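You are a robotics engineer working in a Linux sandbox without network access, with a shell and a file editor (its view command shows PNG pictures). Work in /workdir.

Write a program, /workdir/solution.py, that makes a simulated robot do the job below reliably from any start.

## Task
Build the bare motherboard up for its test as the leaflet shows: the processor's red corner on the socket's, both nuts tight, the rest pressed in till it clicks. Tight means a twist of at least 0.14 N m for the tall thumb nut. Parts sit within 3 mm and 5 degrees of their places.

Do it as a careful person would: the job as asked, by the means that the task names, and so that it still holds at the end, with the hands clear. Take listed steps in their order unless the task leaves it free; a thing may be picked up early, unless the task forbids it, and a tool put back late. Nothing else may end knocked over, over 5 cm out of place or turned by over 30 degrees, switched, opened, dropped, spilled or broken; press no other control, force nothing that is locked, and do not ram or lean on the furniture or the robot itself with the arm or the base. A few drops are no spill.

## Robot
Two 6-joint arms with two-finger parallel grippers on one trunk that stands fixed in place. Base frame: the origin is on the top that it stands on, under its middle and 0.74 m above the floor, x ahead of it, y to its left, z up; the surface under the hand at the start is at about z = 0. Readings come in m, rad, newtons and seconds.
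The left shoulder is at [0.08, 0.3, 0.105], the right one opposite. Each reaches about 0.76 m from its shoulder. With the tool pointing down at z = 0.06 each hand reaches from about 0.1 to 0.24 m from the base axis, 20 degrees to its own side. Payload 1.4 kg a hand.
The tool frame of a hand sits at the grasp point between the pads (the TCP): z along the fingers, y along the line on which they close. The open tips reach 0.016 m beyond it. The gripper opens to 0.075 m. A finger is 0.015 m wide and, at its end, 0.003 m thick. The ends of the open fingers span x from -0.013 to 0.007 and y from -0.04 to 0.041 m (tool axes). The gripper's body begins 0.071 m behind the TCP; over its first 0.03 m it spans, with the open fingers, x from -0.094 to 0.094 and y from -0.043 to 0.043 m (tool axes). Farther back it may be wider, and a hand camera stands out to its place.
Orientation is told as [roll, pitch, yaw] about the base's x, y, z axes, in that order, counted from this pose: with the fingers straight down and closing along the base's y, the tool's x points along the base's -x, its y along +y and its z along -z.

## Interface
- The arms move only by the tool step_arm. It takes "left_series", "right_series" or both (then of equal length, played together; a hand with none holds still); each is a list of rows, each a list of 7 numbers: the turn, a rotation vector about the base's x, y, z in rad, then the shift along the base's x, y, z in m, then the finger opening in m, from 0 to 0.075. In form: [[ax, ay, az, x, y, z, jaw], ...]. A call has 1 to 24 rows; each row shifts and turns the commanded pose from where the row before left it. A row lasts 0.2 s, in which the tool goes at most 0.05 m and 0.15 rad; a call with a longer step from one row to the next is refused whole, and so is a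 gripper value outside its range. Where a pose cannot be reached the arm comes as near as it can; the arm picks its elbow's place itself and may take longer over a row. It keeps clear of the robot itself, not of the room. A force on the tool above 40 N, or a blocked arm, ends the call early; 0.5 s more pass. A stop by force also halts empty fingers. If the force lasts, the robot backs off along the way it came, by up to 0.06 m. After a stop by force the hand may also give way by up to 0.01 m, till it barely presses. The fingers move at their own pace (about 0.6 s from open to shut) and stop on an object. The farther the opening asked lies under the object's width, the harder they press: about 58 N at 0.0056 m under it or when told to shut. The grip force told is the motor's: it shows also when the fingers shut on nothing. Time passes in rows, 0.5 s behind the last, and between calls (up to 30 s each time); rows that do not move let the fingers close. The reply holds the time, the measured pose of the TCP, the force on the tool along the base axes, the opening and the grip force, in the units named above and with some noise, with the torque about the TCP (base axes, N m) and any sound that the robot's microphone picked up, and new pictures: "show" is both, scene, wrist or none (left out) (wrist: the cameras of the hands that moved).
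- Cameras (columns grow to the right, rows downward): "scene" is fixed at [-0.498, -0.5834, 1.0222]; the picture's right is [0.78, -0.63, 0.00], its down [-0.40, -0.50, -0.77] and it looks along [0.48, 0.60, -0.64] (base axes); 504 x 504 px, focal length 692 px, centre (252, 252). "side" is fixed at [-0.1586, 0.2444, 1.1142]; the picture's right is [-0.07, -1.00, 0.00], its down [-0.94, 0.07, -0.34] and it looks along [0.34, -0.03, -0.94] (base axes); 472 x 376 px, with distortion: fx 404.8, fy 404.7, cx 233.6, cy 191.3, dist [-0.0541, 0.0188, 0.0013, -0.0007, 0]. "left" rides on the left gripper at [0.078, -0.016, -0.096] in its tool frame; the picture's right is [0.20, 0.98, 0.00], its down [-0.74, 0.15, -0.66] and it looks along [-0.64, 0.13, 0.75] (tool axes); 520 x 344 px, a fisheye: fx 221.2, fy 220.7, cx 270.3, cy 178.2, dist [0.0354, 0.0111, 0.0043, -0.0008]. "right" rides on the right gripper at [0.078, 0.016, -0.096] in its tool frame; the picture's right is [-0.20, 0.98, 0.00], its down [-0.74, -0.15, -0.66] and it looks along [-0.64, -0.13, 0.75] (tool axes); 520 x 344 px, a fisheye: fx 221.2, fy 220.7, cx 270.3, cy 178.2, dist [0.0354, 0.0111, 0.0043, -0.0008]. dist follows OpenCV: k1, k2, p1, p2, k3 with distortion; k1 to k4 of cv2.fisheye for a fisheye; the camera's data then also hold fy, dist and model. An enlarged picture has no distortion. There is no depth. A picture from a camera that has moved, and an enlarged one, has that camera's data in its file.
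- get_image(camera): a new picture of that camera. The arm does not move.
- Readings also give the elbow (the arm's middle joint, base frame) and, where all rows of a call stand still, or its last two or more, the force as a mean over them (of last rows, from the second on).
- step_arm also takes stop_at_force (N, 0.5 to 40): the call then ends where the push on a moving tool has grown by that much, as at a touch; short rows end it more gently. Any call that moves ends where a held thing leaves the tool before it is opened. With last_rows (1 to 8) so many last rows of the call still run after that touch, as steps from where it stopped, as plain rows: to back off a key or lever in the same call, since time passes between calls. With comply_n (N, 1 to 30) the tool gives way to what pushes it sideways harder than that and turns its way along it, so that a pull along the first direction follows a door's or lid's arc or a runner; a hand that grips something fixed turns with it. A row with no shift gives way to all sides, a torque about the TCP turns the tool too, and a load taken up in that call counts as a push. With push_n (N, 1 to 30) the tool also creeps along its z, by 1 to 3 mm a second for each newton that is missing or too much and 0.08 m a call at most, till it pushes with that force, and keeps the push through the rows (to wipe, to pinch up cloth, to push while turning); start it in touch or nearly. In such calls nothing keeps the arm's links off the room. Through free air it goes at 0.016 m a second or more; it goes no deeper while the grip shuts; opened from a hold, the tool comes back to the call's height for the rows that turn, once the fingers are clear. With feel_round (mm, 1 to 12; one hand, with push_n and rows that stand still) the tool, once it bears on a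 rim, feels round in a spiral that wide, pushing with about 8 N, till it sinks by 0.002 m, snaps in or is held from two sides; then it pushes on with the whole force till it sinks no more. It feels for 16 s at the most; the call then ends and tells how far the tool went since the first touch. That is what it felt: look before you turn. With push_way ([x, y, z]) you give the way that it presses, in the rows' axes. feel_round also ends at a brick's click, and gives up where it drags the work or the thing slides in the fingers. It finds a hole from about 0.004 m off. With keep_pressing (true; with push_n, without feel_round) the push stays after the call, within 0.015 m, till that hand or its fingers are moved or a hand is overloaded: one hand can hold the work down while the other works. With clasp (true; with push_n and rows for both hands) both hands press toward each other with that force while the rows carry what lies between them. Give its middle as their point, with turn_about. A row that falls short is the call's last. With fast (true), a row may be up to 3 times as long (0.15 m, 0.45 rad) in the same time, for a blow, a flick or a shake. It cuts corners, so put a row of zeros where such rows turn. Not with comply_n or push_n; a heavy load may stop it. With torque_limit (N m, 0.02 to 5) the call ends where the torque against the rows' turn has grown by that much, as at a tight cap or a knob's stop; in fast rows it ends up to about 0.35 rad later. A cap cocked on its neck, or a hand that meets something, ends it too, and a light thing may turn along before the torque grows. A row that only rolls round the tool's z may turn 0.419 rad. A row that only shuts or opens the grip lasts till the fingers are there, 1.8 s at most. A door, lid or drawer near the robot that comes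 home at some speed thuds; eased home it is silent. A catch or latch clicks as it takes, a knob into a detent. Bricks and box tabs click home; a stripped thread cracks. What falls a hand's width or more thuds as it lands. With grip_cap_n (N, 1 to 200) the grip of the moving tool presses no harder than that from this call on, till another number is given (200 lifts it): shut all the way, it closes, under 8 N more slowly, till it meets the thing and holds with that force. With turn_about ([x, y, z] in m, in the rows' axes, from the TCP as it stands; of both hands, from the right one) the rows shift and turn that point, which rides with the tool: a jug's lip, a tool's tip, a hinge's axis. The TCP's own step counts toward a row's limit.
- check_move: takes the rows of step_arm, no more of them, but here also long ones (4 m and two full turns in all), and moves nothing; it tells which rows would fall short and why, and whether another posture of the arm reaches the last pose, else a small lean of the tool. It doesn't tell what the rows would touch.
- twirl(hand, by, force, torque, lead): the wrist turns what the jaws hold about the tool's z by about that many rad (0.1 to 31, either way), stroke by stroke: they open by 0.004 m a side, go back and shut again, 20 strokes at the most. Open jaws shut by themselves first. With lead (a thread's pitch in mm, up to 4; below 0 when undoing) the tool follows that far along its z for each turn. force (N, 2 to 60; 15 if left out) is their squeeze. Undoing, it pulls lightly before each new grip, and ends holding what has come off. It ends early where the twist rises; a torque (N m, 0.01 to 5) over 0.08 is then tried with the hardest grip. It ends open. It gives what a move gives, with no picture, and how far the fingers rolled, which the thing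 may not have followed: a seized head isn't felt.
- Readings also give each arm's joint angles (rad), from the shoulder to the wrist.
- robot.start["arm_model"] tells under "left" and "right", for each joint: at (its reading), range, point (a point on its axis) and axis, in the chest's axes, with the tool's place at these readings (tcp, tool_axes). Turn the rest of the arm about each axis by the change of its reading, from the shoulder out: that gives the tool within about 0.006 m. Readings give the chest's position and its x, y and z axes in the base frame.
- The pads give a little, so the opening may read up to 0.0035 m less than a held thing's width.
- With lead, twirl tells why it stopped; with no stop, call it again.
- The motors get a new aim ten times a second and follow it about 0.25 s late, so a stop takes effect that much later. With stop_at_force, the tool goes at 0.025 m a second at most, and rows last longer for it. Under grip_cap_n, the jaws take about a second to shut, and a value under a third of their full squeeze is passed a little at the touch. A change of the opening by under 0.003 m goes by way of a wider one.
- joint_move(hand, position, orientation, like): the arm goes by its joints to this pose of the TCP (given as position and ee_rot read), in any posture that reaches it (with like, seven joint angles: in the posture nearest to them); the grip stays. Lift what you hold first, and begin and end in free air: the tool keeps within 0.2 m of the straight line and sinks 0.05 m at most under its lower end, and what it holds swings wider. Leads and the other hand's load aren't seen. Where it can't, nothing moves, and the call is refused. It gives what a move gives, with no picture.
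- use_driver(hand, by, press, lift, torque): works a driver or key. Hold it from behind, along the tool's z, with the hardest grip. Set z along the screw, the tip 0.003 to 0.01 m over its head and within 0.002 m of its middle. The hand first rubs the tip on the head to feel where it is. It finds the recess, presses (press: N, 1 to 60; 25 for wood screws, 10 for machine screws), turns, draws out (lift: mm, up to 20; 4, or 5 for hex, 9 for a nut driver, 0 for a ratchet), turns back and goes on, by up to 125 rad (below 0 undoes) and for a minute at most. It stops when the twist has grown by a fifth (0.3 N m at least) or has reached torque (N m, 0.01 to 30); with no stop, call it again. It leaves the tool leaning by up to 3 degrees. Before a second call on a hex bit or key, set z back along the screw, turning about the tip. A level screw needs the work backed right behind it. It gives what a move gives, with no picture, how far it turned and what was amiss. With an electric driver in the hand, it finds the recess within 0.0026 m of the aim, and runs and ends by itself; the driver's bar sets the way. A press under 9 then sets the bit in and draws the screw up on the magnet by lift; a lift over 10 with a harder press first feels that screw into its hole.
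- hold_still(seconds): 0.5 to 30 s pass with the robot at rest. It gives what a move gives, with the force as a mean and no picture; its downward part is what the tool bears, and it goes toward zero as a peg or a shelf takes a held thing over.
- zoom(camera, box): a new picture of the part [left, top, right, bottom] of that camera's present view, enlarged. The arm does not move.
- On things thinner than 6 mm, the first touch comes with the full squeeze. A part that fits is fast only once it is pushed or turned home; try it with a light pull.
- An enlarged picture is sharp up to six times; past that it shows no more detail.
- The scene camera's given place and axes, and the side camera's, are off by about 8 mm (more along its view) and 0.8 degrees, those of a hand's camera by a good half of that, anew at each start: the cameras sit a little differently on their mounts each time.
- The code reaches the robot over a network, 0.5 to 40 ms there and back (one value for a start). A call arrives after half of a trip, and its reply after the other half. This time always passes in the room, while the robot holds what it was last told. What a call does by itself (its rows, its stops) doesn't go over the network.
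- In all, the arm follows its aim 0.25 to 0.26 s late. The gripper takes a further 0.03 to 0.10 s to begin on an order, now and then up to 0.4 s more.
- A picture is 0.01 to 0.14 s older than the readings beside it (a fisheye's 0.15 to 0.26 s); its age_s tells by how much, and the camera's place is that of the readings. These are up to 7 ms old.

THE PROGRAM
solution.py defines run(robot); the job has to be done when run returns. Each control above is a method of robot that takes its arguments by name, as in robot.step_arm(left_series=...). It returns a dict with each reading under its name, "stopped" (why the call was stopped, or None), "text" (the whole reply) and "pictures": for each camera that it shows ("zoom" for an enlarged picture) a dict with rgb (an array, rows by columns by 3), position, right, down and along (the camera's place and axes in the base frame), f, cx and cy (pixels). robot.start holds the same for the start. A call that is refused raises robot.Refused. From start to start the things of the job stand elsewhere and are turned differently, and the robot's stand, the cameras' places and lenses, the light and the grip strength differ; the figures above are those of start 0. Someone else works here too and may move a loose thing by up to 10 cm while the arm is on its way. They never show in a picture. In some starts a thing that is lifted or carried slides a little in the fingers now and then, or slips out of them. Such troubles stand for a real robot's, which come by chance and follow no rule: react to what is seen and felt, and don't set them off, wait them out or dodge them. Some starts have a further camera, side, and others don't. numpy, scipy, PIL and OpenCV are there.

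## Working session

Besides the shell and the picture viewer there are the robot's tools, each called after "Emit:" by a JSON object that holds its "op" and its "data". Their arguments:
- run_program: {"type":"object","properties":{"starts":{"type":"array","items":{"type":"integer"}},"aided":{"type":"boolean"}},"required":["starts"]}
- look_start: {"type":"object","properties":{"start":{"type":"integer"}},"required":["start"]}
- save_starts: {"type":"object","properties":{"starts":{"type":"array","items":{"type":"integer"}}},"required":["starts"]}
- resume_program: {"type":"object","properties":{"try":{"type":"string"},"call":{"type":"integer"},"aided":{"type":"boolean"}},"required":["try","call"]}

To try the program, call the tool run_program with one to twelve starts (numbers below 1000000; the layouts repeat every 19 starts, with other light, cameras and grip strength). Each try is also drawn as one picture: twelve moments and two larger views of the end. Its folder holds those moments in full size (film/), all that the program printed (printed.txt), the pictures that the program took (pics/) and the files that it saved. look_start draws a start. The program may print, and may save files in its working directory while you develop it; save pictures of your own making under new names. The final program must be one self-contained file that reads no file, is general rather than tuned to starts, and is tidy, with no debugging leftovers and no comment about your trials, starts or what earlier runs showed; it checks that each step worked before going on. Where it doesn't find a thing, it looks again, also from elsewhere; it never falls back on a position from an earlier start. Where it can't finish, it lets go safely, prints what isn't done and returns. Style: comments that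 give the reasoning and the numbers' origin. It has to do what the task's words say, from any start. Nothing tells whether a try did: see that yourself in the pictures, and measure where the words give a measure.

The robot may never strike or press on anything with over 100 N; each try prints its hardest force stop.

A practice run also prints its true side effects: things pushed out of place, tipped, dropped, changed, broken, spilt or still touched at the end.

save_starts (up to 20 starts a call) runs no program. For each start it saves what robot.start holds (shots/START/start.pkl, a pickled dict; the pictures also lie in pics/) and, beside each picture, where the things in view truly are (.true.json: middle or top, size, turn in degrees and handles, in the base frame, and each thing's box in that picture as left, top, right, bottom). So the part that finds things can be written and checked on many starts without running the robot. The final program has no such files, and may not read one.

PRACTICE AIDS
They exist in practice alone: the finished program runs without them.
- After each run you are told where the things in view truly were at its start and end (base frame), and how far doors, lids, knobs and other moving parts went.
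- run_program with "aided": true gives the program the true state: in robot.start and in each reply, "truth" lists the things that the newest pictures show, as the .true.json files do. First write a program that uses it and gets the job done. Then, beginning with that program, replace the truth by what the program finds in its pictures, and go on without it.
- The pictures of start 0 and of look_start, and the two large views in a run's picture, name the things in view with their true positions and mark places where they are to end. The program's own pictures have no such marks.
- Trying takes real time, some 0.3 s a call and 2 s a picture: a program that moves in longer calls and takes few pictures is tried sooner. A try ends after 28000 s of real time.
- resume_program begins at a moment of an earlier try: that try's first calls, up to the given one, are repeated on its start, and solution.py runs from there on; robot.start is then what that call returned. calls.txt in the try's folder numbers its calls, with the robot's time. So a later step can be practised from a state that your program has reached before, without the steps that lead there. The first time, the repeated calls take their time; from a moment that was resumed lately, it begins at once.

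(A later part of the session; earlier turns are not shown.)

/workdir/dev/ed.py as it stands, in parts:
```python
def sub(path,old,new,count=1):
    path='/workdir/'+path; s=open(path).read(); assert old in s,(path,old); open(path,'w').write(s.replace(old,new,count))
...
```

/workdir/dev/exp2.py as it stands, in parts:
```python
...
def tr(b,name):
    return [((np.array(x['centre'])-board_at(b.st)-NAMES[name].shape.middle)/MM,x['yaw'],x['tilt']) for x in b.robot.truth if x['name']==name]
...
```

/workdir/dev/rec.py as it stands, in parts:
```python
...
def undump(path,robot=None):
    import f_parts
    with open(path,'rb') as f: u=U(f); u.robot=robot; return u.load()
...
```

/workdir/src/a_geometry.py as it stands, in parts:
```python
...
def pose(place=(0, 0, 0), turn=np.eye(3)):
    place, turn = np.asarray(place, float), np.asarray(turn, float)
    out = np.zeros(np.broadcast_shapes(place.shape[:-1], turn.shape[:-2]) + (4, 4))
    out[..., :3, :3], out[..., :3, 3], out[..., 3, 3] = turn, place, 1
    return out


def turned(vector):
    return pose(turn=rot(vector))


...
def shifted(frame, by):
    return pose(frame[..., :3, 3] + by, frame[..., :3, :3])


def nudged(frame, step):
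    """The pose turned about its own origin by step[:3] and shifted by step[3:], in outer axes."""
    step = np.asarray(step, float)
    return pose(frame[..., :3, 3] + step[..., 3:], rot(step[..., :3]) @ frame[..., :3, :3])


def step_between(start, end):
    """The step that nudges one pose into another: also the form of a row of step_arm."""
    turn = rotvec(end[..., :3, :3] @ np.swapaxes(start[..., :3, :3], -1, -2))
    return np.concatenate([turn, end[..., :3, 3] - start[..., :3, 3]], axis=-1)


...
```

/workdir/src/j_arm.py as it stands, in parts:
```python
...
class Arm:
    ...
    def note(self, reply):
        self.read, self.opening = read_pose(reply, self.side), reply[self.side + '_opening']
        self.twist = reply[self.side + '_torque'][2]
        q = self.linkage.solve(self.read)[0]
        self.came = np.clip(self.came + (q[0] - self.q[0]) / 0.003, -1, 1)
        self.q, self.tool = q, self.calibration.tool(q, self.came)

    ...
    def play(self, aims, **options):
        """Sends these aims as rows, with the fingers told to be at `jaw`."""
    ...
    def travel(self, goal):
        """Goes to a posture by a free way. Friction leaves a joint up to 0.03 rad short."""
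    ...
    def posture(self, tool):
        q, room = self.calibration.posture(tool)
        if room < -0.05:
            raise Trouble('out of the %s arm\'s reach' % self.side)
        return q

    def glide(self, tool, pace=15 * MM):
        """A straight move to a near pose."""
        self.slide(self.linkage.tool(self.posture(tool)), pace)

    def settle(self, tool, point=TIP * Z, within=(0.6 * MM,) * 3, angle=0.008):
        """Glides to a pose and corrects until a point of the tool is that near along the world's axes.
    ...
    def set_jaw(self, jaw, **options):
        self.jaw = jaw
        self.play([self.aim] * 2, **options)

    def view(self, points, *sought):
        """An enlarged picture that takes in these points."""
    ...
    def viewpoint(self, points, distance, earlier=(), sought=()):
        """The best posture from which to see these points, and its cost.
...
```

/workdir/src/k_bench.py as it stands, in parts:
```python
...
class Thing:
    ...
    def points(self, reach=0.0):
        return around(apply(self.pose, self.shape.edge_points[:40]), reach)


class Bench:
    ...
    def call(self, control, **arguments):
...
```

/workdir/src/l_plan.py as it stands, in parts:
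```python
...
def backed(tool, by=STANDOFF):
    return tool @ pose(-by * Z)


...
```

```bash
cd /workdir && cat src/l_plan.py src/m_handle.py dev/rec.py dev/exp2.py dev/exp3.py
```

```text
from k_bench import *


# ---------------------------------------------------------------------------------------------
# Planning the grips that take a part from where it lies to its seat. Costs stand for risk: about
# 0.5 for a good grip, about 1 for a millimetre of clearance, 2.5 for a change of grip.
# ---------------------------------------------------------------------------------------------

STANDOFF = 30 * MM  # a hand comes and goes this far along its fingers
SLACK = 5 * MM      # and is opened this much wider than its grip
REGRIP = 2.5


def backed(tool, by=STANDOFF):
    return tool @ pose(-by * Z)


def gap_cost(gap):
    return np.where(gap > -0.2 * MM, 1.5 / (np.maximum(gap / MM, -0.2) + 0.5), np.inf)


def room_cost(room):
    return np.where(room > 0.04, 0.05 / np.maximum(room, 0.04), np.inf)


def reach_costs(bench, thing, frame, lift):
    """For each arm and grip, the cost of getting the hand to the part at this pose, and both away."""
    tools, widths, _ = thing.kind.grips
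    costs = np.full((2, len(tools)), np.inf)
    downward = np.flatnonzero((frame @ tools)[:, 2, 2] < -0.4)
    at = frame @ tools[downward]
    way = np.stack([backed(at, by) for by in (0, 0.3 * STANDOFF, 0.6 * STANDOFF, STANDOFF)]
                   + [shifted(at, lift * Z)], 1)
    for arm, row in zip(bench.arms, costs):
        q, room = arm.calibration.posture(way)
        within = room.min(1) > 0.04
        if within.any():
            grips = downward[within]
            bodies = bench.bodies(thing, *bench.arms)
            gaps = arm.clearance(q[within], widths[grips, None] + SLACK, bodies, 8 * MM).min(1)
            row[grips] = gap_cost(gaps) + room_cost(room[within].min(1)) + 1 + at[within, 2, 2]
    return costs


@lru_cache(None)
def sharing_costs(kind):
    """For each two grips, the cost of having both hands on the part at once."""
    tools, widths, _ = kind.grips
    centres = hand_centres(tools, widths + SLACK)
    # Only the fingers are placed to the millimetre; the rest of the hands keep farther apart.
    radii = HAND_RADII + np.clip(-0.15 * HAND_BALLS[:, 2], 0, 12 * MM)
    gaps = np.full((len(tools),) * 2, -1.0)
    for k, (tool, width) in enumerate(zip(tools, widths)):
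        apart = np.flatnonzero(tools[:k, :3, 2] @ tool[:3, 2] < 0.55)
        if len(apart):
            gaps[k, apart] = clearance(centres[apart], radii, hand_bodies(tool, width + SLACK), 8 * MM)
    return 2 * gap_cost(np.maximum(gaps, gaps.T) - 0.5 * MM)


def meeting_pose(bench, thing, grips):
    """A pose of the part in the air at which the left and the right hand can take these grips."""
    tools, widths, _ = thing.kind.grips
    random, count = bench.random, 4000
    places = apply(bench.base, random.uniform((0.17, -0.1, 0.13), (0.38, 0.1, 0.33), (count, 3)))
    frames = pose(places, Rotation.random(count, random).as_matrix()) @ pose(-thing.shape.middle)
    rooms = np.ones(count)
    for arm, grip in zip(bench.arms, grips):
        for by in (0, 1.5 * STANDOFF):
            rooms = np.minimum(rooms, arm.calibration.posture(backed(frames @ tools[grip], by))[1])
            frames, rooms = frames[rooms > 0.12], rooms[rooms > 0.12]
    bodies = bench.bodies(thing, *bench.arms)
    for frame in frames[np.argsort(-rooms)[:30]]:
        if all(arm.clearance(arm.posture(backed(frame @ tools[grip], by)), widths[grip], bodies, 25 * MM) >= 25 * MM
               for arm, grip in zip(bench.arms, grips) for by in (0, 1.5 * STANDOFF)):
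            return frame
    return None


def free_spots(bench, thing):
    """Level places on the mat or the table with room for the part and the fingers."""
    spots = np.array(list(itertools.product(np.arange(-220, 130, 15), np.arange(-310, 311, 15), [0]))) * MM
    reach = norm(thing.shape.half[:2]) + 8 * MM
    outside = (np.abs(spots - MAT.middle) - MAT.half)[:, :2].max(1)
    spots[outside < 0, 2] = MAT_TOP * MM
    spots = spots[np.abs(outside) > reach]
    bodies = [body for body in bench.bodies(thing, *bench.arms) if body[0] not in (MAT, TABLE)]
    return spots[clearance(spots[:, None] + 10 * MM * Z, reach, bodies, 12 * MM) >= 12 * MM]


def resting_poses(bench, thing):
    """Where the part may be stood upright for a new grip: between the arms, or in front of one."""
    spots = free_spots(bench, thing)
    if not thing.kind.stands or not len(spots):
        return []
    wanted = apply(bench.base, np.array([(0.22, 0, 0), (0.25, 0.15, 0), (0.25, -0.15, 0)]))
    spots = spots[np.unique(norm(spots - wanted[:, None]).argmin(1))]
    return [pose(spot, rot(Z * yaw)) for spot in spots for yaw in np.arange(8) * np.pi / 4]


def plan_grips(bench, thing, seat, shunned):
    """The cheapest chain of (how, arm, grip, the part's pose) that ends in the seat.

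    It begins with the grip of the hand that holds the part, if one does. `shunned` adds a cost to
    each arm's grips that have gone wrong before."""
    kind = thing.kind
    tools, _, own = kind.grips
    own = own + shunned
    holder = next((arm for arm in bench.arms if arm.load is thing), None)
    if holder:
        first = np.full(own.shape, np.inf)
        shift, turn = gap_between(tools, inv(holder.hold))
        first[bench.arms.index(holder), np.argmin(shift + 0.03 * turn)] = 0
    else:
        first = reach_costs(bench, thing, thing.pose, STANDOFF)
    goals = pose(seat) @ kind.turns
    lasts = np.array([reach_costs(bench, thing, shifted(goal, kind.drop * Z), kind.entry + 15 * MM)
                      for goal in goals])
    # A part goes in best from straight above its middle.
    lasts += 3 * (1 + tools[:, 2, 2]) + norm(apply(tools, 0.7 * TIP * Z)[:, :2]) / 0.04
    direct = (first + own + lasts.min(0)).min() < 2 * REGRIP
    rests = [] if direct else resting_poses(bench, thing)
    resting = np.array([reach_costs(bench, thing, rest, STANDOFF) for rest in rests] + [np.inf * np.ones_like(own)])
    sharing = np.full((len(tools),) * 2, np.inf) if direct else sharing_costs(kind).copy()
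    meetings = {}
    for _ in range(60):
        # ahead[k] is the cost from each grip on, with k changes of grip at the most.
        ahead = [own + lasts.min(0)]
        for _ in range(3):
            handed = np.array([(sharing + ahead[-1][1]).min(1), (sharing.T + ahead[-1][0]).min(1)])
            rested = (resting + (resting + ahead[-1]).min((1, 2), keepdims=True)).min(0)
            ahead.append(np.minimum(ahead[0], own + REGRIP + np.minimum(handed, rested)))
        total = first + ahead.pop()
        if not np.isfinite(total.min()):
            break
        side, grip = np.unravel_index(np.argmin(total), total.shape)
        chain = [('hold' if holder else 'pick', bench.arms[side], grip, thing.pose)]
        while ahead and chain[-1][3] is not None:
            later = ahead.pop()
            handed = (sharing.T if side else sharing)[grip] + later[1 - side]
            rested = resting[:, side, grip, None, None] + resting + later
            if lasts[:, side, grip].min() <= REGRIP + min(handed.min(), rested.min()):
                break
            if rested.min() < handed.min():
                rest, side, grip = np.unravel_index(np.argmin(rested), rested.shape)
                chain.append(('rest', bench.arms[side], grip, rests[rest]))
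                continue
            pair = (np.argmin(handed), grip) if side else (grip, np.argmin(handed))
            if pair not in meetings:
                meetings[pair] = meeting_pose(bench, thing, pair)
            if meetings[pair] is None:
                left, right = (gap_between(tools, tools[k])[1] < 0.1 for k in pair)
                sharing[np.ix_(left, right)] = np.inf
            side, grip = 1 - side, pair[1 - side]
            chain.append(('hand', bench.arms[side], grip, meetings[pair]))
        if chain[-1][3] is not None:
            bench.plan_cost = total.min()
            return chain + [('seat', bench.arms[side], grip, goals[np.argmin(lasts[:, side, grip])])]
    raise Trouble('no grip takes it to its seat')
from l_plan import *


# ---------------------------------------------------------------------------------------------
# Handling
# ---------------------------------------------------------------------------------------------

def in_tool_axes(tool, turn, shift, origin):
    """A pose covariance from spreads about and along the tool's axes, at its pads."""
    doubt = carried(spread(np.array(turn), np.array(shift) * MM), turn=tool[:3, :3])
    return carried(doubt, origin[:3, 3] - apply(tool, 0.7 * TIP * Z))


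def check_hold(arm):
    """Measures how the load sits in the fingers. They centre it and set its turn about their own
    length, but it may have slid or swung between them."""
    thing = arm.load
    arm.bench.wait()
    if arm.opening < arm.width - max(1 * MM, 0.2 * arm.width):
        arm.load = None
        raise Trouble('it has slipped out of the fingers')
    view = arm.view(thing.points(10 * MM), thing)
    guess = arm.tool @ arm.grasp
    fits = [fit_edges(view, thing.shape, guess, in_tool_axes(arm.tool, turn, shift, guess), tries)
            for turn, shift, tries in (((0.01, 0.015, 0.005), (0.8, 0.25, 0.6), 30), ((0.03, 0.15, 0.01), (4, 0.3, 4), 200))]
    slid = int(fits[1][2] > fits[0][2] + 0.06)
    frame, doubt, quality = fits[slid]
    arm.bench.log('hold', thing.name, [round(f[2], 2) for f in fits], step_between(arm.grasp, inv(arm.tool) @ frame) / MM, view=view, thing=(thing.shape, frame))
    if quality < 0.3:
        raise Trouble('it does not sit in the fingers as it should')
    thing.pose, arm.hold = frame, inv(arm.tool) @ frame
    arm.grasp = arm.hold if slid else arm.grasp


def overlap(shape, tool):
    """How far a hand must back off from a grip till its fingers are past the part."""
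    x, _, z = apply(inv(tool), shape.edge_points).T
    return np.max(np.interp(x / MM, (-55, -9, 10, 40), (-43, 16, 16, -43)) * MM - z)


def take(arm, thing, grip):
    """Comes to the thing, looks at it once more from there, and shuts the fingers on it."""
    tool, width = thing.kind.grips[0][grip], thing.kind.grips[1][grip]
    arm.jaw = width + SLACK
    arm.travel(arm.posture(backed(thing.pose @ tool)))
    view = arm.view(thing.points(10 * MM), thing)
    doubt = thing.doubt + carried(view.doubt, thing.pose[:3, 3] - view.eye)
    seen, _, quality = fit_edges(view, thing.shape, thing.pose, doubt)
    arm.bench.log('take', thing.name, round(quality, 2), step_between(thing.pose, seen) / MM, view=view, thing=(thing.shape, seen))
    if quality < 0.35:
        raise Trouble('it is no longer where it was seen')
    target = seen @ tool
    arm.settle(backed(target, min(overlap(thing.shape, tool) + 6 * MM, STANDOFF)), within=(1.2 * MM,) * 3, angle=0.015)
    arm.settle(target, within=(0.9 * MM, 0.9 * MM, 0.6 * MM), angle=0.015)
    # Shutting centres the part and squares it to the pads; the rest of the miss stays.
    miss = step_between(pose(TIP * Z), inv(target) @ arm.tool @ pose(TIP * Z)) * [1, 1, 0, 1, 0, 1]
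    arm.set_jaw(0)
    arm.bench.log('shut', arm.opening / MM, width / MM, miss / MM)
    if abs(arm.opening + 1 * MM - width) > 3 * MM or arm.opening < 0.2 * MM:
        raise Trouble('the fingers did not shut on it')
    arm.load, arm.width = thing, arm.opening
    arm.hold = arm.grasp = inv(backed(tool @ nudged(pose(TIP * Z), miss), TIP))


def let_go(arm):
    arm.set_jaw(arm.width + SLACK + 1 * MM)
    arm.load = None
    arm.glide(backed(arm.tool))


def pick(arm, thing, grip):
    take(arm, thing, grip)
    arm.glide(shifted(arm.tool, STANDOFF * Z), 6 * MM)
    check_hold(arm)


def hand_over(giver, taker, thing, grip, frame):
    giver.travel(giver.posture(frame @ inv(giver.hold)))
    check_hold(giver)
    camera = giver.tool @ giver.calibration.eye
    thing.doubt = (carried(giver.calibration.camera_covariance(giver.q, giver.came), thing.pose[:3, 3] - camera[:3, 3])
                   + spread(0.01, 1 * MM))
    take(taker, thing, grip)
    let_go(giver)
    check_hold(taker)


def hover(arm, goal):
    """Brings the load to just over its seat. Gives the seat's pose as this arm has it there."""
    thing, entry = arm.load, arm.load.kind.entry
    arm.travel(arm.posture(shifted(goal, (entry + 15 * MM) * Z) @ inv(arm.hold)))
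    board = arm.learn_from(arm.view(around(goal[:3, 3], 0.09)))
    arm.bench.log('board', None if board is None else step_between(goal, board @ goal) / MM)
    thing.pose = arm.tool @ arm.hold
    goal = goal if board is None else board @ goal
    check_hold(arm)
    for above, within in ((7 * MM, (1 * MM, 1 * MM, 3 * MM)), (2.5 * MM, (0.5 * MM, 0.5 * MM, 1.2 * MM))):
        arm.settle(shifted(goal, (entry + above) * Z) @ inv(arm.hold), arm.hold[:3, 3], within)
    return goal
"""dev harness: logging robot wrapper + checkpoints"""
import sys,os,pickle,time,glob,traceback; sys.path.insert(0,'/workdir/src'); sys.path.insert(0,'/workdir/dev')
import numpy as np, cv2
np.set_printoptions(precision=1,suppress=True,linewidth=170)
SKIP=('time_s','left_','right_','chest ','left joints allow','right joints allow','truth','stops so far')
class Rec:
    def __init__(s,robot): s._r=robot; s.start=robot.start; s.Refused=robot.Refused; s.n=0; s.f=open('log.txt','w',buffering=1); s.t=0; s.last=robot.start; s.nv=0; s.t0=time.time(); os.makedirs('v',exist_ok=True); s.all=open('replies.pkl','wb')
    def __getattr__(s,name):
        fn=getattr(s._r,name)
        def call(**kw):
            try: r=fn(**kw)
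            except s.Refused as e: s.log('REFUSED',name,e); raise
            s.n+=1
            if 'time_s' in r: s.t=r['time_s']; s.last=r
            if 'truth' in r and r['truth']: s.truth=r['truth']
            pickle.dump((name,kw,{k:v for k,v in r.items() if k!='pictures'}),s.all); s.all.flush()
            extra=[l for l in (r.get('text') or '').split('\n') if l and not l.startswith(SKIP)] if name not in('zoom','get_image') else []
            if extra or r.get('stopped'): s.log('  >',name,{k:v for k,v in kw.items() if 'series' not in k},' | '.join(extra))
            return r
        return call
    def log(s,*a,view=None,thing=None):
        if view is not None:
            s.nv+=1; a=a+('v%d'%s.nv,)
            im=((view.rgb/255)**.7*255).astype(np.uint8)
            if thing is not None:
                for u in view.edges_of(thing[0],thing[1],400)[1]:
                    u=np.round(u).astype(int); im[u[1]:u[1]+2,u[0]:u[0]+2]=(255,0,255)
            cv2.imwrite('v/%d.jpg'%s.nv,im[...,::-1],[1,90]); dump((view,thing),'v/%d.pkl'%s.nv)
        print('#%d t%.0f c%.0f'%(s.n,s.t,time.process_time()),*[round(float(x),2) if isinstance(x,(float,np.floating)) else ([round(float(y),2) for y in x] if isinstance(x,list) and x and isinstance(x[0],float) else x) for x in a],file=s.f)
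def _named():
    m=sys.modules.get('f_parts'); d={}
    for k,v in vars(m).items():
        if type(v).__name__ in('Shape','Kind') and k.isupper():
            d[k]=v
            if type(v).__name__=='Kind': d[k+'.shape']=v.shape
    return d
class P(pickle.Pickler):
    def persistent_id(s,o):
        if isinstance(o,Rec): return 'robot'
        if getattr(o,'__func__',None) is Rec.log: return 'log'
        if type(o).__name__=='View': return ('view',dict(rgb=o.rgb,f=o.f,cx=o.centre[0]+.5,cy=o.centre[1]+.5),o.camera,o.doubt,o.blockers)
        if id(o) in s.ids: return s.ids[id(o)]
        if type(o).__name__=='Shape' and len(o.solids)==4 and abs(o.corners[:,2].max()-.016)<1e-9: return ('fingers',round((o.solids[0].corners[0,1]*1e3+.16)*4)/2)
def dump(o,path):
    with open(path,'wb') as f: p=P(f); p.ids={id(v):k for k,v in _named().items()}; p.dump(o)
class U(pickle.Unpickler):
    def persistent_load(s,k):
        if k=='robot': return s.robot
        if k=='log': return s.robot.log if s.robot else (lambda *a,**k:print(*a))
        if k[0]=='view': import h_edges; return h_edges.View(*k[1:])
        if k[0]=='fingers': return sys.modules['f_parts'].finger_shape(k[1])
        return _named()[k]
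def undump(path,robot=None):
    import f_parts
    with open(path,'rb') as f: u=U(f); u.robot=robot; return u.load()
def rundir(a):
    x,y=a.split('_'); return (glob.glob('/workdir/runs/%03d_*start%s'%(int(x),y))+glob.glob('/workdir/runs/%03d_*start%s_*'%(int(x),y)))[0]
def replies(a):
    out=[]
    with open(rundir(a)+'/replies.pkl','rb') as f:
        while True:
            try: out.append(pickle.load(f))
            except EOFError: return out
import os; os.environ['OMP_NUM_THREADS']='1'
from exp1 import *
def begin(robot,st):
    b=Bench(robot); b.log=robot.log; b.set_base(pose(-board_at(st)+[.015,-.015,0])); L,R=b.arms
    R.slide(nudged(R.aim,[0,-.35,0,0,0,.11]),.03); L.slide(shifted(L.aim,.02*Z))
    for a in (R,L):
        a.travel(np.r_[a.q[0]*.5,Arm.RESTING[1:]]); e=a.calibration.eye; ok=a.find_fingers(); b.log('fingers',a.side,ok,step_between(e,a.calibration.eye)/MM)
    for a in (L,R):
        b.calibrate(a); c=a.calibration
        b.log('cal',len(c.sights),np.abs([step_between(c.camera(q,k)@inv(C),np.eye(4)) for q,k,C,_ in c.sights]).mean(0)/MM)
        b.survey(a,b.places(a))
        a.travel(Arm.RESTING)
    r0=R.read; b.log('before',step_between(R.aim,R.read)/MM); R.renew_aim(); b.log('renew',R.adrift,step_between(r0,R.read)/MM); R.play([R.aim]*2); b.log('renew',step_between(r0,R.read)/MM)
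    b.unseen=[]
    return b
def tr(b,name):
    return [((np.array(x['centre'])-board_at(b.st)-NAMES[name].shape.middle)/MM,x['yaw'],x['tilt']) for x in b.robot.truth if x['name']==name]
def tighten(b,a,th,goal,most):
    up=pose((0,0,(37-8+16)*MM),np.diag([-1.,1,-1]))
    def span(a):
        yaws=np.arange(0,6.28,.05); q,room=a.calibration.posture(goal@turned(np.outer(yaws,Z))@up); mid=yaws[np.argmin(np.abs(q[:,5]))]
        yaws=mid+np.arange(-1.75,1.76,.125); q,room=a.calibration.posture(shifted(goal,.015*Z)@turned(np.outer(yaws,Z))@up)
        runs=[r[room[r]>.03] for r in np.split(np.arange(len(yaws)),np.flatnonzero(room<=.03))]; r=max(runs,key=len); return yaws[r][::-1],room[r].sum()
    rise=max(th.pose[2,3]-goal[2,3],0)
    def tools(r): return shifted(goal,r*Z)@turned(np.outer(yaws,Z))@up
    def aims(r): return a.linkage.tool(a.calibration.posture(tools(r))[0])
    a.set_jaw(.028); a.load=None; a.glide(backed(a.tool,.018))
    v=a.view(th.points(.012),th); G,_,qq=fit_edges(v,th.shape,shifted(goal,rise*Z),spread(.05,.002),100); b.log('nut on',qq,step_between(goal,G)/MM,tr(b,'tall thumb nut'),view=v,thing=(th.shape,G))
    a=max(b.arms,key=lambda a:span(a)[1]); yaws=span(a)[0]; b.log('yaws',a.side,len(yaws)); b.other(a).travel(Arm.RESTING); a.jaw=.028
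    a.travel(a.posture(tools(rise+.02)[0])); a.settle(tools(rise+.012)[0],within=(1.5*MM,)*3,angle=.02); hard=0
    for s in range(14):
        a.settle(tools(rise)[0],within=(1.2*MM,)*3,angle=.02); a.set_jaw(0,grip_cap_n=10); out=[]
        A=aims(rise-.003)
        for k in range(1,len(A),7):
            a.play(A[k:k+7]); r=b.robot.last; out.append((a.twist*1e3,step_between(a.aim,a.read)[2]*1e3,(a.tool[2,3]-tools(0)[0,2,3])*1e3))
        rise=max(a.tool[2,3]-tools(0)[0,2,3],0); out=np.array(out); g=r[a.side+'_grasp_force']
        a.set_jaw(.028)
        v=a.view(th.points(.012),th); G,_,qq=fit_edges(v,th.shape,shifted(goal,rise*Z),spread(.03,.002),100)
        b.log('stroke',s,'tq',out[:,0],'lag',out[:,1],'z',out[:,2],'g',g,'seen',qq,step_between(goal,G)[[0,1,5]]/MM,tr(b,'tall thumb nut'),view=v,thing=(th.shape,G))
        a.play(aims(rise+.005)[::-1])
        hard+=out[-1,0]>130
        if hard>=2: break
    dump((b,th,goal),'ck_%d_tight.pkl'%b.robot.n)
    a.settle(tools(0)[0],within=(1.2*MM,)*3,angle=.02); a.set_jaw(0,grip_cap_n=200); out=[]; T0=tools(0)[0]
    for k in range(1,25):
        a.glide(nudged(T0,[0,0,-.015*k,0,0,0])); out.append((a.twist*1e3,step_between(T0,a.tool)[2]*1e3))
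        if a.twist>most: break
    b.log('final',np.array(out).T)
    a.glide(a.tool); a.set_jaw(.028); a.glide(backed(a.tool))
def do(b,th,t,seat):
    inspect(b,th,t); K=th.kind; sh=np.zeros((2,len(K.grips[0])))
    if K is FRAME and b.st%2==0: sh+=5*(apply(K.grips[0],TIP*Z)[:,2]>.003)
    chain=plan_grips(b,th,seat,sh)
    b.log('plan',b.plan_cost,[(h,a.side,int(g)) for h,a,g,f in chain])
    for how,a,g,F in chain:
        if how!='hand': 
            if not b.other(a).load: b.other(a).travel(Arm.RESTING)
        if how=='pick': pick(a,th,g)
        if how=='pick' and K is FRAME:
            dump((b,th,chain),'ck_%d_frame.pkl'%b.robot.n); b.call('hold_still',seconds=6); check_hold(a)
        if how=='hand': hand_over(b.other(a),a,th,g,F)
        if how=='rest':
            h=[x for x in b.arms if x.load][0]; h.travel(h.posture(shifted(F,.02*Z)@inv(h.hold))); h.settle(shifted(F,.003*Z)@inv(h.hold),within=(2*MM,2*MM,MM)); h.glide(shifted(h.tool,-.004*Z),2*MM); let_go(h); th.pose=F; th.doubt=spread(.02,.002)
            if h is not a: h.travel(Arm.RESTING)
            pick(a,th,g)
        if how=='seat':
            goal=hover(a,F); where(b,a,goal,'hover'); dump((b,th,goal),'ck_%d_hover.pkl'%b.robot.n)
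            pt=a.hold[:3,3]; n0=b.clicks
            def level(): return shifted(goal,max(th.pose[2,3]-goal[2,3],-3*MM)*Z)@inv(a.hold)
            a.slide(shifted(a.aim,-min(K.entry+4*MM,9*MM)*Z),2.5*MM); where(b,a,goal,'down')
            if K.entry>.01 and th.pose[2,3]-goal[2,3]<K.entry-.003: a.slide(shifted(a.aim,-(K.entry-K.drop-5*MM)*Z),2.5*MM); where(b,a,goal,'down2')
            a.slide(a.leaning(level(),pt,-3*Z),4*MM); where(b,a,goal,'3N')
            a.play(a.leaning(level(),pt,np.array([(1.2*np.cos(x),1.2*np.sin(x),-2.5) for x in np.arange(8)*np.pi/3]+[(0,0,-3)]))); where(b,a,goal,'wiggle')
            if K is NUT:
                a.glide(level()); tighten(b,a,th,goal,1.5 if b.st%3==0 and seat[1]<0 else .35)
            else:
                if K in (FAN,) or (K in (COOLER,PROCESSOR) and b.st%2):
                  for f in (8,14,20):
                    a.slide(a.leaning(level(),pt,-f*Z),10*MM,2); where(b,a,goal,'push%d'%f)
                    if b.clicks>n0: break
                a.glide(level()); let_go(a)
            th.pose=F; v=a.view(th.points(.012),th); G,_,q=fit_edges(v,th.shape,goal,spread(.03,.002),100)
            b.log('seated?',q,step_between(goal,G)/MM,tr(b,t['name']),view=v,thing=(th.shape,G))
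def run(robot):
    st=int(os.getcwd().split('start')[-1].split('_')[0]); robot=Rec(robot)
    b=begin(robot,st%19); b.st=st%19; T=[t for t in truth(st%19) if t['name'] in NAMES]; todo=[]
    for th in b.things:
        t=next((t for t in T if NAMES[t['name']] is th.kind),None)
        if t is None: continue
        T=[x for x in T if x is not t]; R=hyps(t)[0][0]; th.pose=pose(t['at']-R@th.shape.middle,R)
        if th.kind in (PROCESSOR,FRAME,COOLER,NUT,FAN): todo.append((th,t,th.kind.seats[sum(x[0].kind is th.kind for x in todo)]))
    b.todo=todo
    while b.todo:
        dump(b,'ck_%d.pkl'%robot.n); th,t,seat=b.todo.pop(0)
        try: do(b,th,t,seat)
        except Trouble as e:
            b.log('TROUBLE',e); return
from exp2 import *
def run(robot):
    robot=Rec(robot); b,th,goal=undump('/workdir/runs/009_start8/ck_454_tight.pkl',robot); a=b.arms[0]
    for x in b.arms: x.note(robot.start)
    up=pose((0,0,(37-8+16)*MM),np.diag([-1.,1,-1]))
    yaws=np.arange(0,6.28,.05); q,room=a.calibration.posture(goal@turned(np.outer(yaws,Z))@up); mid=yaws[np.argmin(np.abs(q[:,5]))]
    yaws=(mid+np.arange(-1.75,1.76,.125))[::-1]; rise=-.002
    def tools(r): return shifted(goal,r*Z)@turned(np.outer(yaws,Z))@up
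    def aims(r): return a.linkage.tool(a.calibration.posture(tools(r))[0])
    hard=0
    for s in range(10):
        a.settle(tools(rise)[0],within=(1.2*MM,)*3,angle=.02); a.set_jaw(0,grip_cap_n=10); out=[]
        A=aims(rise-.001)
        for k in range(1,len(A),4):
            a.play(A[k:k+4]); out.append((a.twist*1e3,step_between(a.aim,a.read)[2]*1e3,a.opening*1e3))
        out=np.array(out); b.call('hold_still',seconds=2); tw=a.twist
        a.set_jaw(.028)
        v=a.view(th.points(.012),th); G,_,qq=fit_edges(v,th.shape,shifted(goal,rise*Z),spread(.03,.002),100)
        b.log('stroke',s,'tq',out[:,0],tw,'lag',out[:,1],'op',out[:,2],'seen',qq,step_between(goal,G)[5]/MM,tr(b,'tall thumb nut')[0])
        a.play(aims(rise+.005)[::-1])
        hard+=out[-1,1]>17
        if hard>=2: break
    dump((b,th,goal),'ck_%d_tight.pkl'%b.robot.n)
    for cap in (15,20,30,200):
        a.settle(tools(rise)[8],within=(1.2*MM,)*3,angle=.02); a.set_jaw(0,grip_cap_n=cap); out=[]; T0=tools(rise)[8]
        for k in range(1,16):
            a.glide(nudged(T0,[0,0,-.012*k,0,0,0])); t=a.twist; b.call('hold_still',seconds=1); out.append((t*1e3,a.twist*1e3,step_between(a.aim,a.read)[2]*1e3,step_between(T0,a.tool)[2]*1e3))
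        a.glide(a.tool); a.set_jaw(.028); v=a.view(th.points(.012),th)
        b.log('final',cap,'\n',np.array(out).T.round(),tr(b,'tall thumb nut')[0])
    a.glide(backed(a.tool)); a.travel(Arm.RESTING)
    R=b.arms[1]
    for rows in ([[0,0,0,0,0,-.1,.05],[0,0,0,-.25,0,0,.05],[0,0,0,.25,0,0,.05]],[[0,0,0,0,0,-.01,.05]]):
        r=robot.check_move(right_series=rows); b.log(r)
```

```bash
cd /workdir && cat dev/exp1.py | head -60; cat dev/ed.py; cat dev/fake.py; cat /tmp/t3.py; python3 - <<'E'
import sys; sys.path.insert(0,'dev')
from ed import *
sub('dev/exp3.py',"    for x in b.arms: x.note(robot.start)\n","    for x in b.arms: x.note(robot.start)\n    robot.start=dict(robot.start,pictures={x.side:x.lens for x in b.arms})\n")
E
cat solution.py
```

```text
import os; os.environ['OMP_NUM_THREADS']='1'
from rec import *
from m_handle import *
from tposes import NAMES
from cal_parts import hyps
from pcal import truth,board_at
np.set_printoptions(precision=1,suppress=True,linewidth=170)
def begin(robot,st):
    b=Bench(robot); b.log=robot.log; b.set_base(pose(-board_at(st))); L,R=b.arms
    R.slide(nudged(R.aim,[0,-.35,0,0,0,.11]),.03); L.slide(shifted(L.aim,.02*Z))
    for a in (R,L):
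        a.travel(np.r_[a.q[0]*.5,Arm.RESTING[1:]]); e=a.calibration.eye; ok=a.find_fingers(); b.log('fingers',a.side,ok,step_between(e,a.calibration.eye)/MM)
    b.survey=[]
    for a in (L,R):
        b.calibrate(a); c=a.calibration
        b.log('cal',len(c.sights),np.abs([step_between(c.camera(q,k)@inv(C),np.eye(4)) for q,k,C,_ in c.sights]).mean(0)/MM)
        tiles=[(x,y) for k,y in enumerate((-290,-110,70,230,390)) for x in (-150,90)[::1-2*(k%2)]]
        for x,y in (tiles if a is L else tiles[::-1]):
            t=np.array([x,y,12])*MM
            if (apply(inv(b.base),t)[1]>-.03)!=(a is L): continue
            pts=t+np.array([(u,v,0) for u in np.linspace(-.12,.12,5) for v in np.linspace(-.1,.1,5)]); eyes=[]
            for k in range(2):
                q,cost=a.viewpoint(pts,.27,eyes)
                if q is None: b.log('no view',x,y); continue
                a.travel(q); v=a.view(pts); eyes.append(v.eye); b.log('survey',x,y,cost,view=v)
        a.travel(Arm.RESTING)
    return b
def inspect(b,th,t):
    at=t['at']; pts=around(at,th.shape.radius*1.2+.012); V=[]
    a=min(b.arms,key=lambda a:norm(apply(b.base,a.linkage.foot)-at))
    b.other(a).travel(Arm.RESTING)
    for k in range(2):
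        q,c=a.viewpoint(pts,.16,[v.eye for v in V],[th]); a.travel(q); V.append(a.view(pts,th))
    Rs,sd=hyps(t); c=[]
    for R in Rs:
        F,D,q=measure(V,th.shape,pose(at-R@th.shape.middle,R),carried(spread(sd,.001),-R@th.shape.middle),40); c.append((q.mean(),F,D))
    q,th.pose,th.doubt=max(c,key=lambda x:x[0])
    for v in V: b.log('inspect',th.name,q,(apply(th.pose,th.shape.middle)-at)/MM,view=v,thing=(th.shape,th.pose))
def where(b,a,goal,tag):
    r=b.robot.last
    b.log(tag,step_between(goal,a.tool@a.hold)/MM,'F',r[a.side+'_force'],'op',a.opening/MM); pickle.dump((a.side,a.linkage.solve(a.aim)[0],a.q,a.linkage.chain(a.q),r[a.side+'_torque'],r[a.side+'_force']),open('stiff.pkl','ab'))
def do(b,th,t,seat):
    inspect(b,th,t)
    chain=plan_grips(b,th,seat,np.zeros((2,len(th.kind.grips[0]))))
    b.log('plan',b.plan_cost,[(h,a.side,int(g)) for h,a,g,f in chain])
    for how,a,g,F in chain:
        if how!='hand': 
            if not b.other(a).load: b.other(a).travel(Arm.RESTING)
        if how=='pick': pick(a,th,g)
        if how=='hand': hand_over(b.other(a),a,th,g,F)
        if how=='rest':
            h=[x for x in b.arms if x.load][0]; h.travel(h.posture(shifted(F,.02*Z)@inv(h.hold))); h.settle(shifted(F,.003*Z)@inv(h.hold),within=(2*MM,2*MM,MM)); h.glide(shifted(h.tool,-.004*Z),2*MM); let_go(h); th.pose=F; th.doubt=spread(.02,.002)
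            if h is not a: h.travel(Arm.RESTING)
            pick(a,th,g)
        if how=='seat':
            goal=hover(a,F); where(b,a,goal,'hover'); dump((b,th,goal),'ck_%d_hover.pkl'%b.robot.n)
            pt=a.hold[:3,3]; n0=b.clicks
            def level(): return shifted(goal,max(th.pose[2,3]-goal[2,3],-3*MM)*Z)@inv(a.hold)
            a.slide(shifted(a.aim,-(th.kind.entry-th.kind.drop+4*MM)*Z),2.5*MM); where(b,a,goal,'down')
            if th.kind is not FRAME:
def sub(path,old,new,count=1):
    path='/workdir/'+path; s=open(path).read(); assert old in s,(path,old); open(path,'w').write(s.replace(old,new,count))
def between(path,a,b,new):
    path='/workdir/'+path; s=open(path).read(); i=s.index(a); j=s.index(b,i) if b else len(s); open(path,'w').write(s[:i]+new+s[j:])
"""kinematic stand-in for the robot, for offline tests of planning and control flow"""
from rec import *
import data
from a_geometry import *
from b_kinematics import read_pose
class Fake:
    class Refused(Exception): pass
    def __init__(s,st):
        s.start=data.start(st); s.T={k:read_pose(s.start,k) for k in('left','right')}; s.op=dict(left=.075,right=.075); s.t=0; s.width=lambda side:0; s.sound=''; s.tw=0
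    def reply(s):
        r=dict(time_s=s.t,stopped=None,text=s.sound,pictures={},truth=[dict(name='x')])
        for k,T in s.T.items():
            r.update({k+'_position':T[:3,3].tolist(),k+'_ee_rot':Rotation.from_matrix(T[:3,:3]@np.diag([-1.,1,-1])).as_euler('xyz').tolist(),k+'_opening':s.op[k],k+'_force':[0,0,0],k+'_torque':[0,0,s.tw],k+'_grasp_force':0,k+'_joint angles':[0]*7})
        return r
    def step_arm(s,**kw):
        for k in s.T:
            for row in kw.get(k+'_series',[]):
                if norm(row[:3])>.15 or norm(row[3:6])>.05: raise s.Refused('row too long %s'%row)
                s.T[k]=nudged(s.T[k],row[:6]); s.t+=.2
                if row[6]>0: s.op[k]=row[6]; setattr(s,k,row[6])
                else: s.op[k]=max(getattr(s,k)-.0058,0)
        s.t+=.5; return s.reply()
    def hold_still(s,seconds): s.t+=seconds+.5; return s.reply()
    def joint_move(s,**kw): return s.reply()
    def zoom(s,camera,box): return dict(pictures=dict(zoom=dict(rgb=np.zeros((520,520,3),np.uint8),f=260/np.tan(min(max(box[2]-box[0],box[3]-box[1])/442*1.1,1.2)),cx=260,cy=260+130)))
import sys,os; sys.path.insert(0,'/workdir/dev'); os.makedirs('/tmp/f_start%s'%sys.argv[1],exist_ok=True); os.chdir('/tmp/f_start%s'%sys.argv[1])
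import exp2,exp1,m_handle,j_arm,h_edges
from fake import *
fe=lambda view,shape,guess,doubt,*a,**k:(guess,doubt*.01,.9)
for m in (exp1,exp2,m_handle,j_arm,h_edges): m.fit_edges=fe
exp2.run(Fake(int(sys.argv[1])))
import sys; sys.path.insert(0,'/workdir/dev')
from exp3 import run
```

Emit:
{"op": "resume_program", "data": {"try": "009_start8", "call": 454, "aided": true}}

```text
start 8: the program crashed; ended at 879 s after 169 calls; force stops 0; side effects: none; picture: runs/011_start8/film.png
truly, at the start (base frame, m): test processor middle [0.215, -0.103, 0.027], turned -90.0 degrees; socket frame middle [0.283, -0.193, 0.023], turned -90.0 degrees; heat sink cooler middle [0.36, -0.193, 0.028], turned -90.0 degrees; tall thumb nut middle [0.321, -0.275, 0.019], turned 36.0 degrees; tall thumb nut middle [0.186, 0.068, 0.031], turned -110.0 degrees; clip-on fan middle [0.186, -0.28, 0.016], turned 162.0 degrees; silver memory stick middle [0.469, -0.17, 0.031], turned -90.0 degrees; silver memory stick middle [0.427, -0.17, 0.031], turned -90.0 degrees; graphics card middle [0.318, 0.287, 0.023], turned -161.0 degrees; network card middle [0.497, 0.349, 0.016], turned 162.0 degrees; square heat sink middle [0.14, 0.294, 0.009], turned 104.0 degrees; long heat sink middle [0.351, 0.423, 0.021], turned -97.0 degrees; boot stick middle [0.445, 0.247, 0.035], turned -90.0 degrees; buzzer middle [0.184, 0.425, 0.012], turned 150.0 degrees; start button plug middle [0.169, 0.005, 0.013], turned 131.0 degrees; blue staff t-shirt middle [0.327, -0.415, 0.044], its own corners (two of the hem, then the upper outer ends) [[0.233, -0.423, 0.003], [0.337, -0.397, 0.002], [0.246, -0.544, 0.012], [0.258, -0.356, 0.001]], the middle of its top edge [0.437, -0.447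, 0.005], 12% lying open
truly, at the end (base frame, m): socket frame middle [0.336, 0.035, 0.036], turned -90.0 degrees; heat sink cooler middle [0.335, 0.037, 0.057], turned -90.0 degrees; tall thumb nut middle [0.336, 0.079, 0.062], turned -85.0 degrees; tall thumb nut middle [0.186, 0.068, 0.031], turned -110.0 degrees; clip-on fan middle [0.185, -0.284, 0.015], turned 165.0 degrees; silver memory stick middle [0.468, -0.17, 0.031], turned -90.0 degrees; silver memory stick middle [0.426, -0.17, 0.031], turned -90.0 degrees; graphics card middle [0.319, 0.288, 0.023], turned -161.0 degrees; network card middle [0.5, 0.349, 0.015], turned 161.0 degrees; square heat sink middle [0.14, 0.294, 0.009], turned 104.0 degrees; long heat sink middle [0.351, 0.426, 0.02], turned -95.0 degrees; boot stick middle [0.445, 0.247, 0.035], turned -90.0 degrees; buzzer middle [0.184, 0.425, 0.012], turned 150.0 degrees; start button plug middle [0.169, 0.005, 0.013], turned 131.0 degrees; test stand motherboard middle [0.33, 0.075, 0.034], turned -90.0 degrees; green job board middle [0.335, 0.075, 0.021], turned -90.0 degrees
Traceback (most recent call last):
  File "/workdir/dev/exp3.py", line 26, in run
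    a.settle(tools(rise)[8],within=(1.2*MM,)*3,angle=.02); a.set_jaw(0,grip_cap_n=cap); out=[]; T0=tools(rise)[8]
    ~~~~~~~~^^^^^^^^^^^^^^^^^^^^^^^^^^^^^^^^^^^^^^^^^^^^^
  File "/workdir/src/j_arm.py", line 196, in settle
    raise Trouble('the %s hand is held off its place' % self.side)
j_arm.Trouble: the left hand is held off its place
```

```bash
cd /workdir && cat runs/011_start8/log.txt; tail -30 runs/011_start8/calls.txt
```

```text
#14 t641 c1 stroke 0 tq [ 70.  70.  90.  30. 100.  50.  20.] 0.0 lag [13.1  9.7  6.8 12.5  8.6 12.9  5.4] op [17.4 17.4 17.4 17.4 17.4 17.4 17.4] seen 0.85 -2.6 (array([ 6. ,  4. , 44.5]), 34.0, 0)
#32 t667 c1 stroke 1 tq [110.  90.  60.  60.  70.  60.  30.] 0.01 lag [10.1 13.6 13.  10.5 11.6 12.8  8.4] op [16.4 16.4 16.4 16.4 16.4 16.4 16.2] seen 0.86 -3.36 (array([ 6. ,  4. , 44.5]), -158.0, 0)
#48 t692 c1 stroke 2 tq [60. 40. 60. 60. 20. 40. 90.] 0.06 lag [ 6.1 12.6  6.3  7.4 11.7  4.9  6.4] op [17.4 17.4 17.2 16.9 16.2 16.2 16.2] seen 0.9 -3.64 (array([ 6. ,  4. , 44.5]), 21.0, 0)
#65 t716 c1 stroke 3 tq [ 70.  50. -10. 150.  10.  50.  50.] 0.01 lag [ 8.1 12.6 11.1 14.6 13.7 17.9  9.4] op [17.4 16.4 16.4 16.7 17.2 17.2 16.5] seen 0.88 -3.69 (array([ 6. ,  4. , 44.5]), -71.0, 0)
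#81 t742 c1 stroke 4 tq [150.  40. 110.  10.  40.  70.  10.] -0.01 lag [14.9 12.6 17.8  6.5 11.6 18.9 10.6] op [16.5 17.2 17.4 16.2 17.4 16.9 16.8] seen 0.88 -3.71 (array([ 6. ,  4. , 44.5]), -76.0, 0)
#97 t768 c1 stroke 5 tq [ 50.  50.  90.  20. 100. 120.  70.] 0.03 lag [15.2 10.8 13.   6.4 15.6 17.   2.6] op [16.2 17.2 17.1 16.7 17.4 16.9 16.9] seen 0.89 -3.74 (array([ 6. ,  4. , 44.5]), -78.0, 0)
#114 t793 c1 stroke 6 tq [ 30.  80. 130.  30. 120. 120.  50.] 0.01 lag [ 7.9 15.4 18.   5.7 19.6 18.  11.7] op [16.4 17.4 16.8 16.9 17.4 16.5 17.2] seen 0.86 -3.86 (array([ 6. ,  4. , 43.5]), -82.0, 0)
#131 t818 c2 stroke 7 tq [ 40.   0. 140.  60. 140. 100.  60.] 0.06 lag [11.2 15.5 20.1 12.6 13.6 10.9  5.6] op [16.8 17.4 16.7 16.9 17.2 16.4 17.1] seen 0.87 -3.71 (array([ 6. ,  4. , 43.5]), -83.0, 0)
#148 t843 c2 stroke 8 tq [-20. 140. 120.  60.  90.  70.  70.] 0.05 lag [10.1 13.8 16.8  9.4 17.6 10.  12.5] op [16.9 17.4 16.7 16.9 17.2 16.4 17.1] seen 0.86 -3.5 (array([ 6. ,  4. , 43.5]), -84.0, 0)
#164 t868 c2 stroke 9 tq [ 80.  80. 110.  50. 110.  80.  60.] 0.0 lag [ 8.1 21.4 15.9 14.4 19.6 11.9  9.6] op [16.9 17.4 16.7 16.9 17.1 16.4 17.1] seen 0.84 -3.69 (array([ 6. ,  4. , 43.5]), -85.0, 0)
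594 832.8 s step_arm
595 834.1 s step_arm
596 835.4 s step_arm
597 836.8 s step_arm
598 838.6 s step_arm
599 841.1 s hold_still
600 842.3 s step_arm
601 843.3 s hold_still
602 843.3 s zoom
603 848.7 s step_arm
604 850.2 s step_arm
605 851.0 s step_arm
606 851.7 s step_arm
607 853.4 s step_arm
608 854.9 s step_arm
609 856.2 s step_arm
610 857.5 s step_arm
611 858.9 s step_arm
612 860.2 s step_arm
613 861.5 s step_arm
614 863.0 s step_arm
615 865.5 s hold_still
616 866.6 s step_arm
617 867.6 s hold_still
618 867.6 s zoom
619 873.0 s step_arm
620 874.6 s step_arm
621 877.3 s step_arm
622 878.0 s step_arm
623 878.8 s step_arm
```

```bash
cd /workdir && ls runs/011_start8/*.pkl; cat > dev/exp3.py <<'E'
from exp2 import *
def run(robot):
    robot=Rec(robot); b,th,goal=undump('/workdir/runs/011_start8/ck_165_tight.pkl',robot); a=b.arms[0]
    for x in b.arms: x.note(robot.start)
    robot.start=dict(robot.start,pictures={x.side:x.lens for x in b.arms})
    R=b.arms[1]
    for rows in ([[0,0,0,0,0,-.1,.05],[0,0,0,-.25,0,0,.05],[0,0,0,.25,0,0,.05]],[[0,0,0,0,0,-.01,.05]]):
        r=robot.check_move(right_series=rows); b.log({k:v for k,v in r.items() if k!='truth'})
    up=pose((0,0,(37-8+16)*MM),np.diag([-1.,1,-1]))
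    yaws=np.arange(0,6.28,.05); q,room=a.calibration.posture(goal@turned(np.outer(yaws,Z))@up); mid=yaws[np.argmin(np.abs(q[:,5]))]
    yaws=(mid+np.arange(-1.75,1.76,.125))[::-1]; rise=-.0005
    def tools(r): return shifted(goal,r*Z)@turned(np.outer(yaws,Z))@up
    for cap,n,d in ((200,10,.006),(200,10,.006),(200,12,.01),(200,20,.01),(200,30,.02),(200,30,.04)):
        a.settle(tools(rise+.004)[8],within=(1.2*MM,)*3,angle=.02)
        a.settle(tools(rise)[8],within=(1.2*MM,)*3,angle=.02); a.set_jaw(0,grip_cap_n=cap); out=[]; T0=tools(rise)[8]; A0=a.aim; R0=a.read
        for k in range(0,n):
            a.play([nudged(A0,[0,0,-d*k,0,0,0])]); t=a.twist; b.call('hold_still',seconds=1); out.append((t*1e3,a.twist*1e3,step_between(a.aim,a.read)[2]*1e3,step_between(R0,a.read)[2]*1e3,a.opening*1e4))
        a.glide(a.tool); a.set_jaw(.026); v=a.view(th.points(.012),th)
        b.log('final',cap,'\n',np.array(out).T.round(),tr(b,'tall thumb nut')[0],view=v)
    a.glide(backed(a.tool)); 
    th.pose=shifted(goal,-.0037*Z)
    for k in range(2):
        q,c=a.viewpoint(th.points(.01),.13,[v.eye],[th]); a.travel(q); v=a.view(th.points(.012),th); b.log('look',view=v)
    a.travel(Arm.RESTING)
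E
```

```text
runs/011_start8/ck_166_tight.pkl
runs/011_start8/replies.pkl
```

Emit:
{"op": "resume_program", "data": {"try": "011_start8", "call": 619, "aided": true}}

```text
start 8: the program crashed; ended at 873 s after 0 calls; force stops 0; side effects: none; picture: runs/012_start8/film.png
truly, at the start (base frame, m): test processor middle [0.215, -0.103, 0.027], turned -90.0 degrees; socket frame middle [0.283, -0.193, 0.023], turned -90.0 degrees; heat sink cooler middle [0.36, -0.193, 0.028], turned -90.0 degrees; tall thumb nut middle [0.321, -0.275, 0.019], turned 36.0 degrees; tall thumb nut middle [0.186, 0.068, 0.031], turned -110.0 degrees; clip-on fan middle [0.186, -0.28, 0.016], turned 162.0 degrees; silver memory stick middle [0.469, -0.17, 0.031], turned -90.0 degrees; silver memory stick middle [0.427, -0.17, 0.031], turned -90.0 degrees; graphics card middle [0.318, 0.287, 0.023], turned -161.0 degrees; network card middle [0.497, 0.349, 0.016], turned 162.0 degrees; square heat sink middle [0.14, 0.294, 0.009], turned 104.0 degrees; long heat sink middle [0.351, 0.423, 0.021], turned -97.0 degrees; boot stick middle [0.445, 0.247, 0.035], turned -90.0 degrees; buzzer middle [0.184, 0.425, 0.012], turned 150.0 degrees; start button plug middle [0.169, 0.005, 0.013], turned 131.0 degrees; blue staff t-shirt middle [0.327, -0.415, 0.044], its own corners (two of the hem, then the upper outer ends) [[0.233, -0.423, 0.003], [0.337, -0.397, 0.002], [0.246, -0.544, 0.012], [0.258, -0.356, 0.001]], the middle of its top edge [0.437, -0.447, 0.005], 12% lying open
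truly, at the end (base frame, m): socket frame middle [0.336, 0.035, 0.036], turned -90.0 degrees; heat sink cooler middle [0.335, 0.037, 0.057], turned -90.0 degrees; tall thumb nut middle [0.336, 0.079, 0.062], turned -85.0 degrees; tall thumb nut middle [0.186, 0.068, 0.031], turned -110.0 degrees; clip-on fan middle [0.185, -0.284, 0.015], turned 165.0 degrees; silver memory stick middle [0.468, -0.17, 0.031], turned -90.0 degrees; silver memory stick middle [0.426, -0.17, 0.031], turned -90.0 degrees; graphics card middle [0.319, 0.288, 0.023], turned -161.0 degrees; network card middle [0.5, 0.349, 0.015], turned 161.0 degrees; square heat sink middle [0.14, 0.294, 0.009], turned 104.0 degrees; long heat sink middle [0.351, 0.426, 0.02], turned -95.0 degrees; boot stick middle [0.445, 0.247, 0.035], turned -90.0 degrees; buzzer middle [0.184, 0.425, 0.012], turned 150.0 degrees; start button plug middle [0.169, 0.005, 0.013], turned 131.0 degrees; test stand motherboard middle [0.33, 0.075, 0.034], turned -90.0 degrees; green job board middle [0.335, 0.075, 0.021], turned -90.0 degrees
Traceback (most recent call last):
  File "/workdir/dev/exp3.py", line 3, in run
    robot=Rec(robot); b,th,goal=undump('/workdir/runs/011_start8/ck_165_tight.pkl',robot); a=b.arms[0]
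                                ~~~~~~^^^^^^^^^^^^^^^^^^^^^^^^^^^^^^^^^^^^^^^^^^^^^^^^^^^
  File "/workdir/dev/rec.py", line 55, in undump
    with open(path,'rb') as f: u=U(f); u.robot=robot; return u.load()
         ~~~~^^^^^^^^^^^
FileNotFoundError: [Errno 2] No such file or directory: '/workdir/runs/011_start8/ck_165_tight.pkl'
```

```bash
cd /workdir && cat runs/012_start8/log.txt
```

```text
(no output)
```

```bash
cd /workdir && sed -i 's/ck_165/ck_166/' dev/exp3.py
```

```text
(no output)
```

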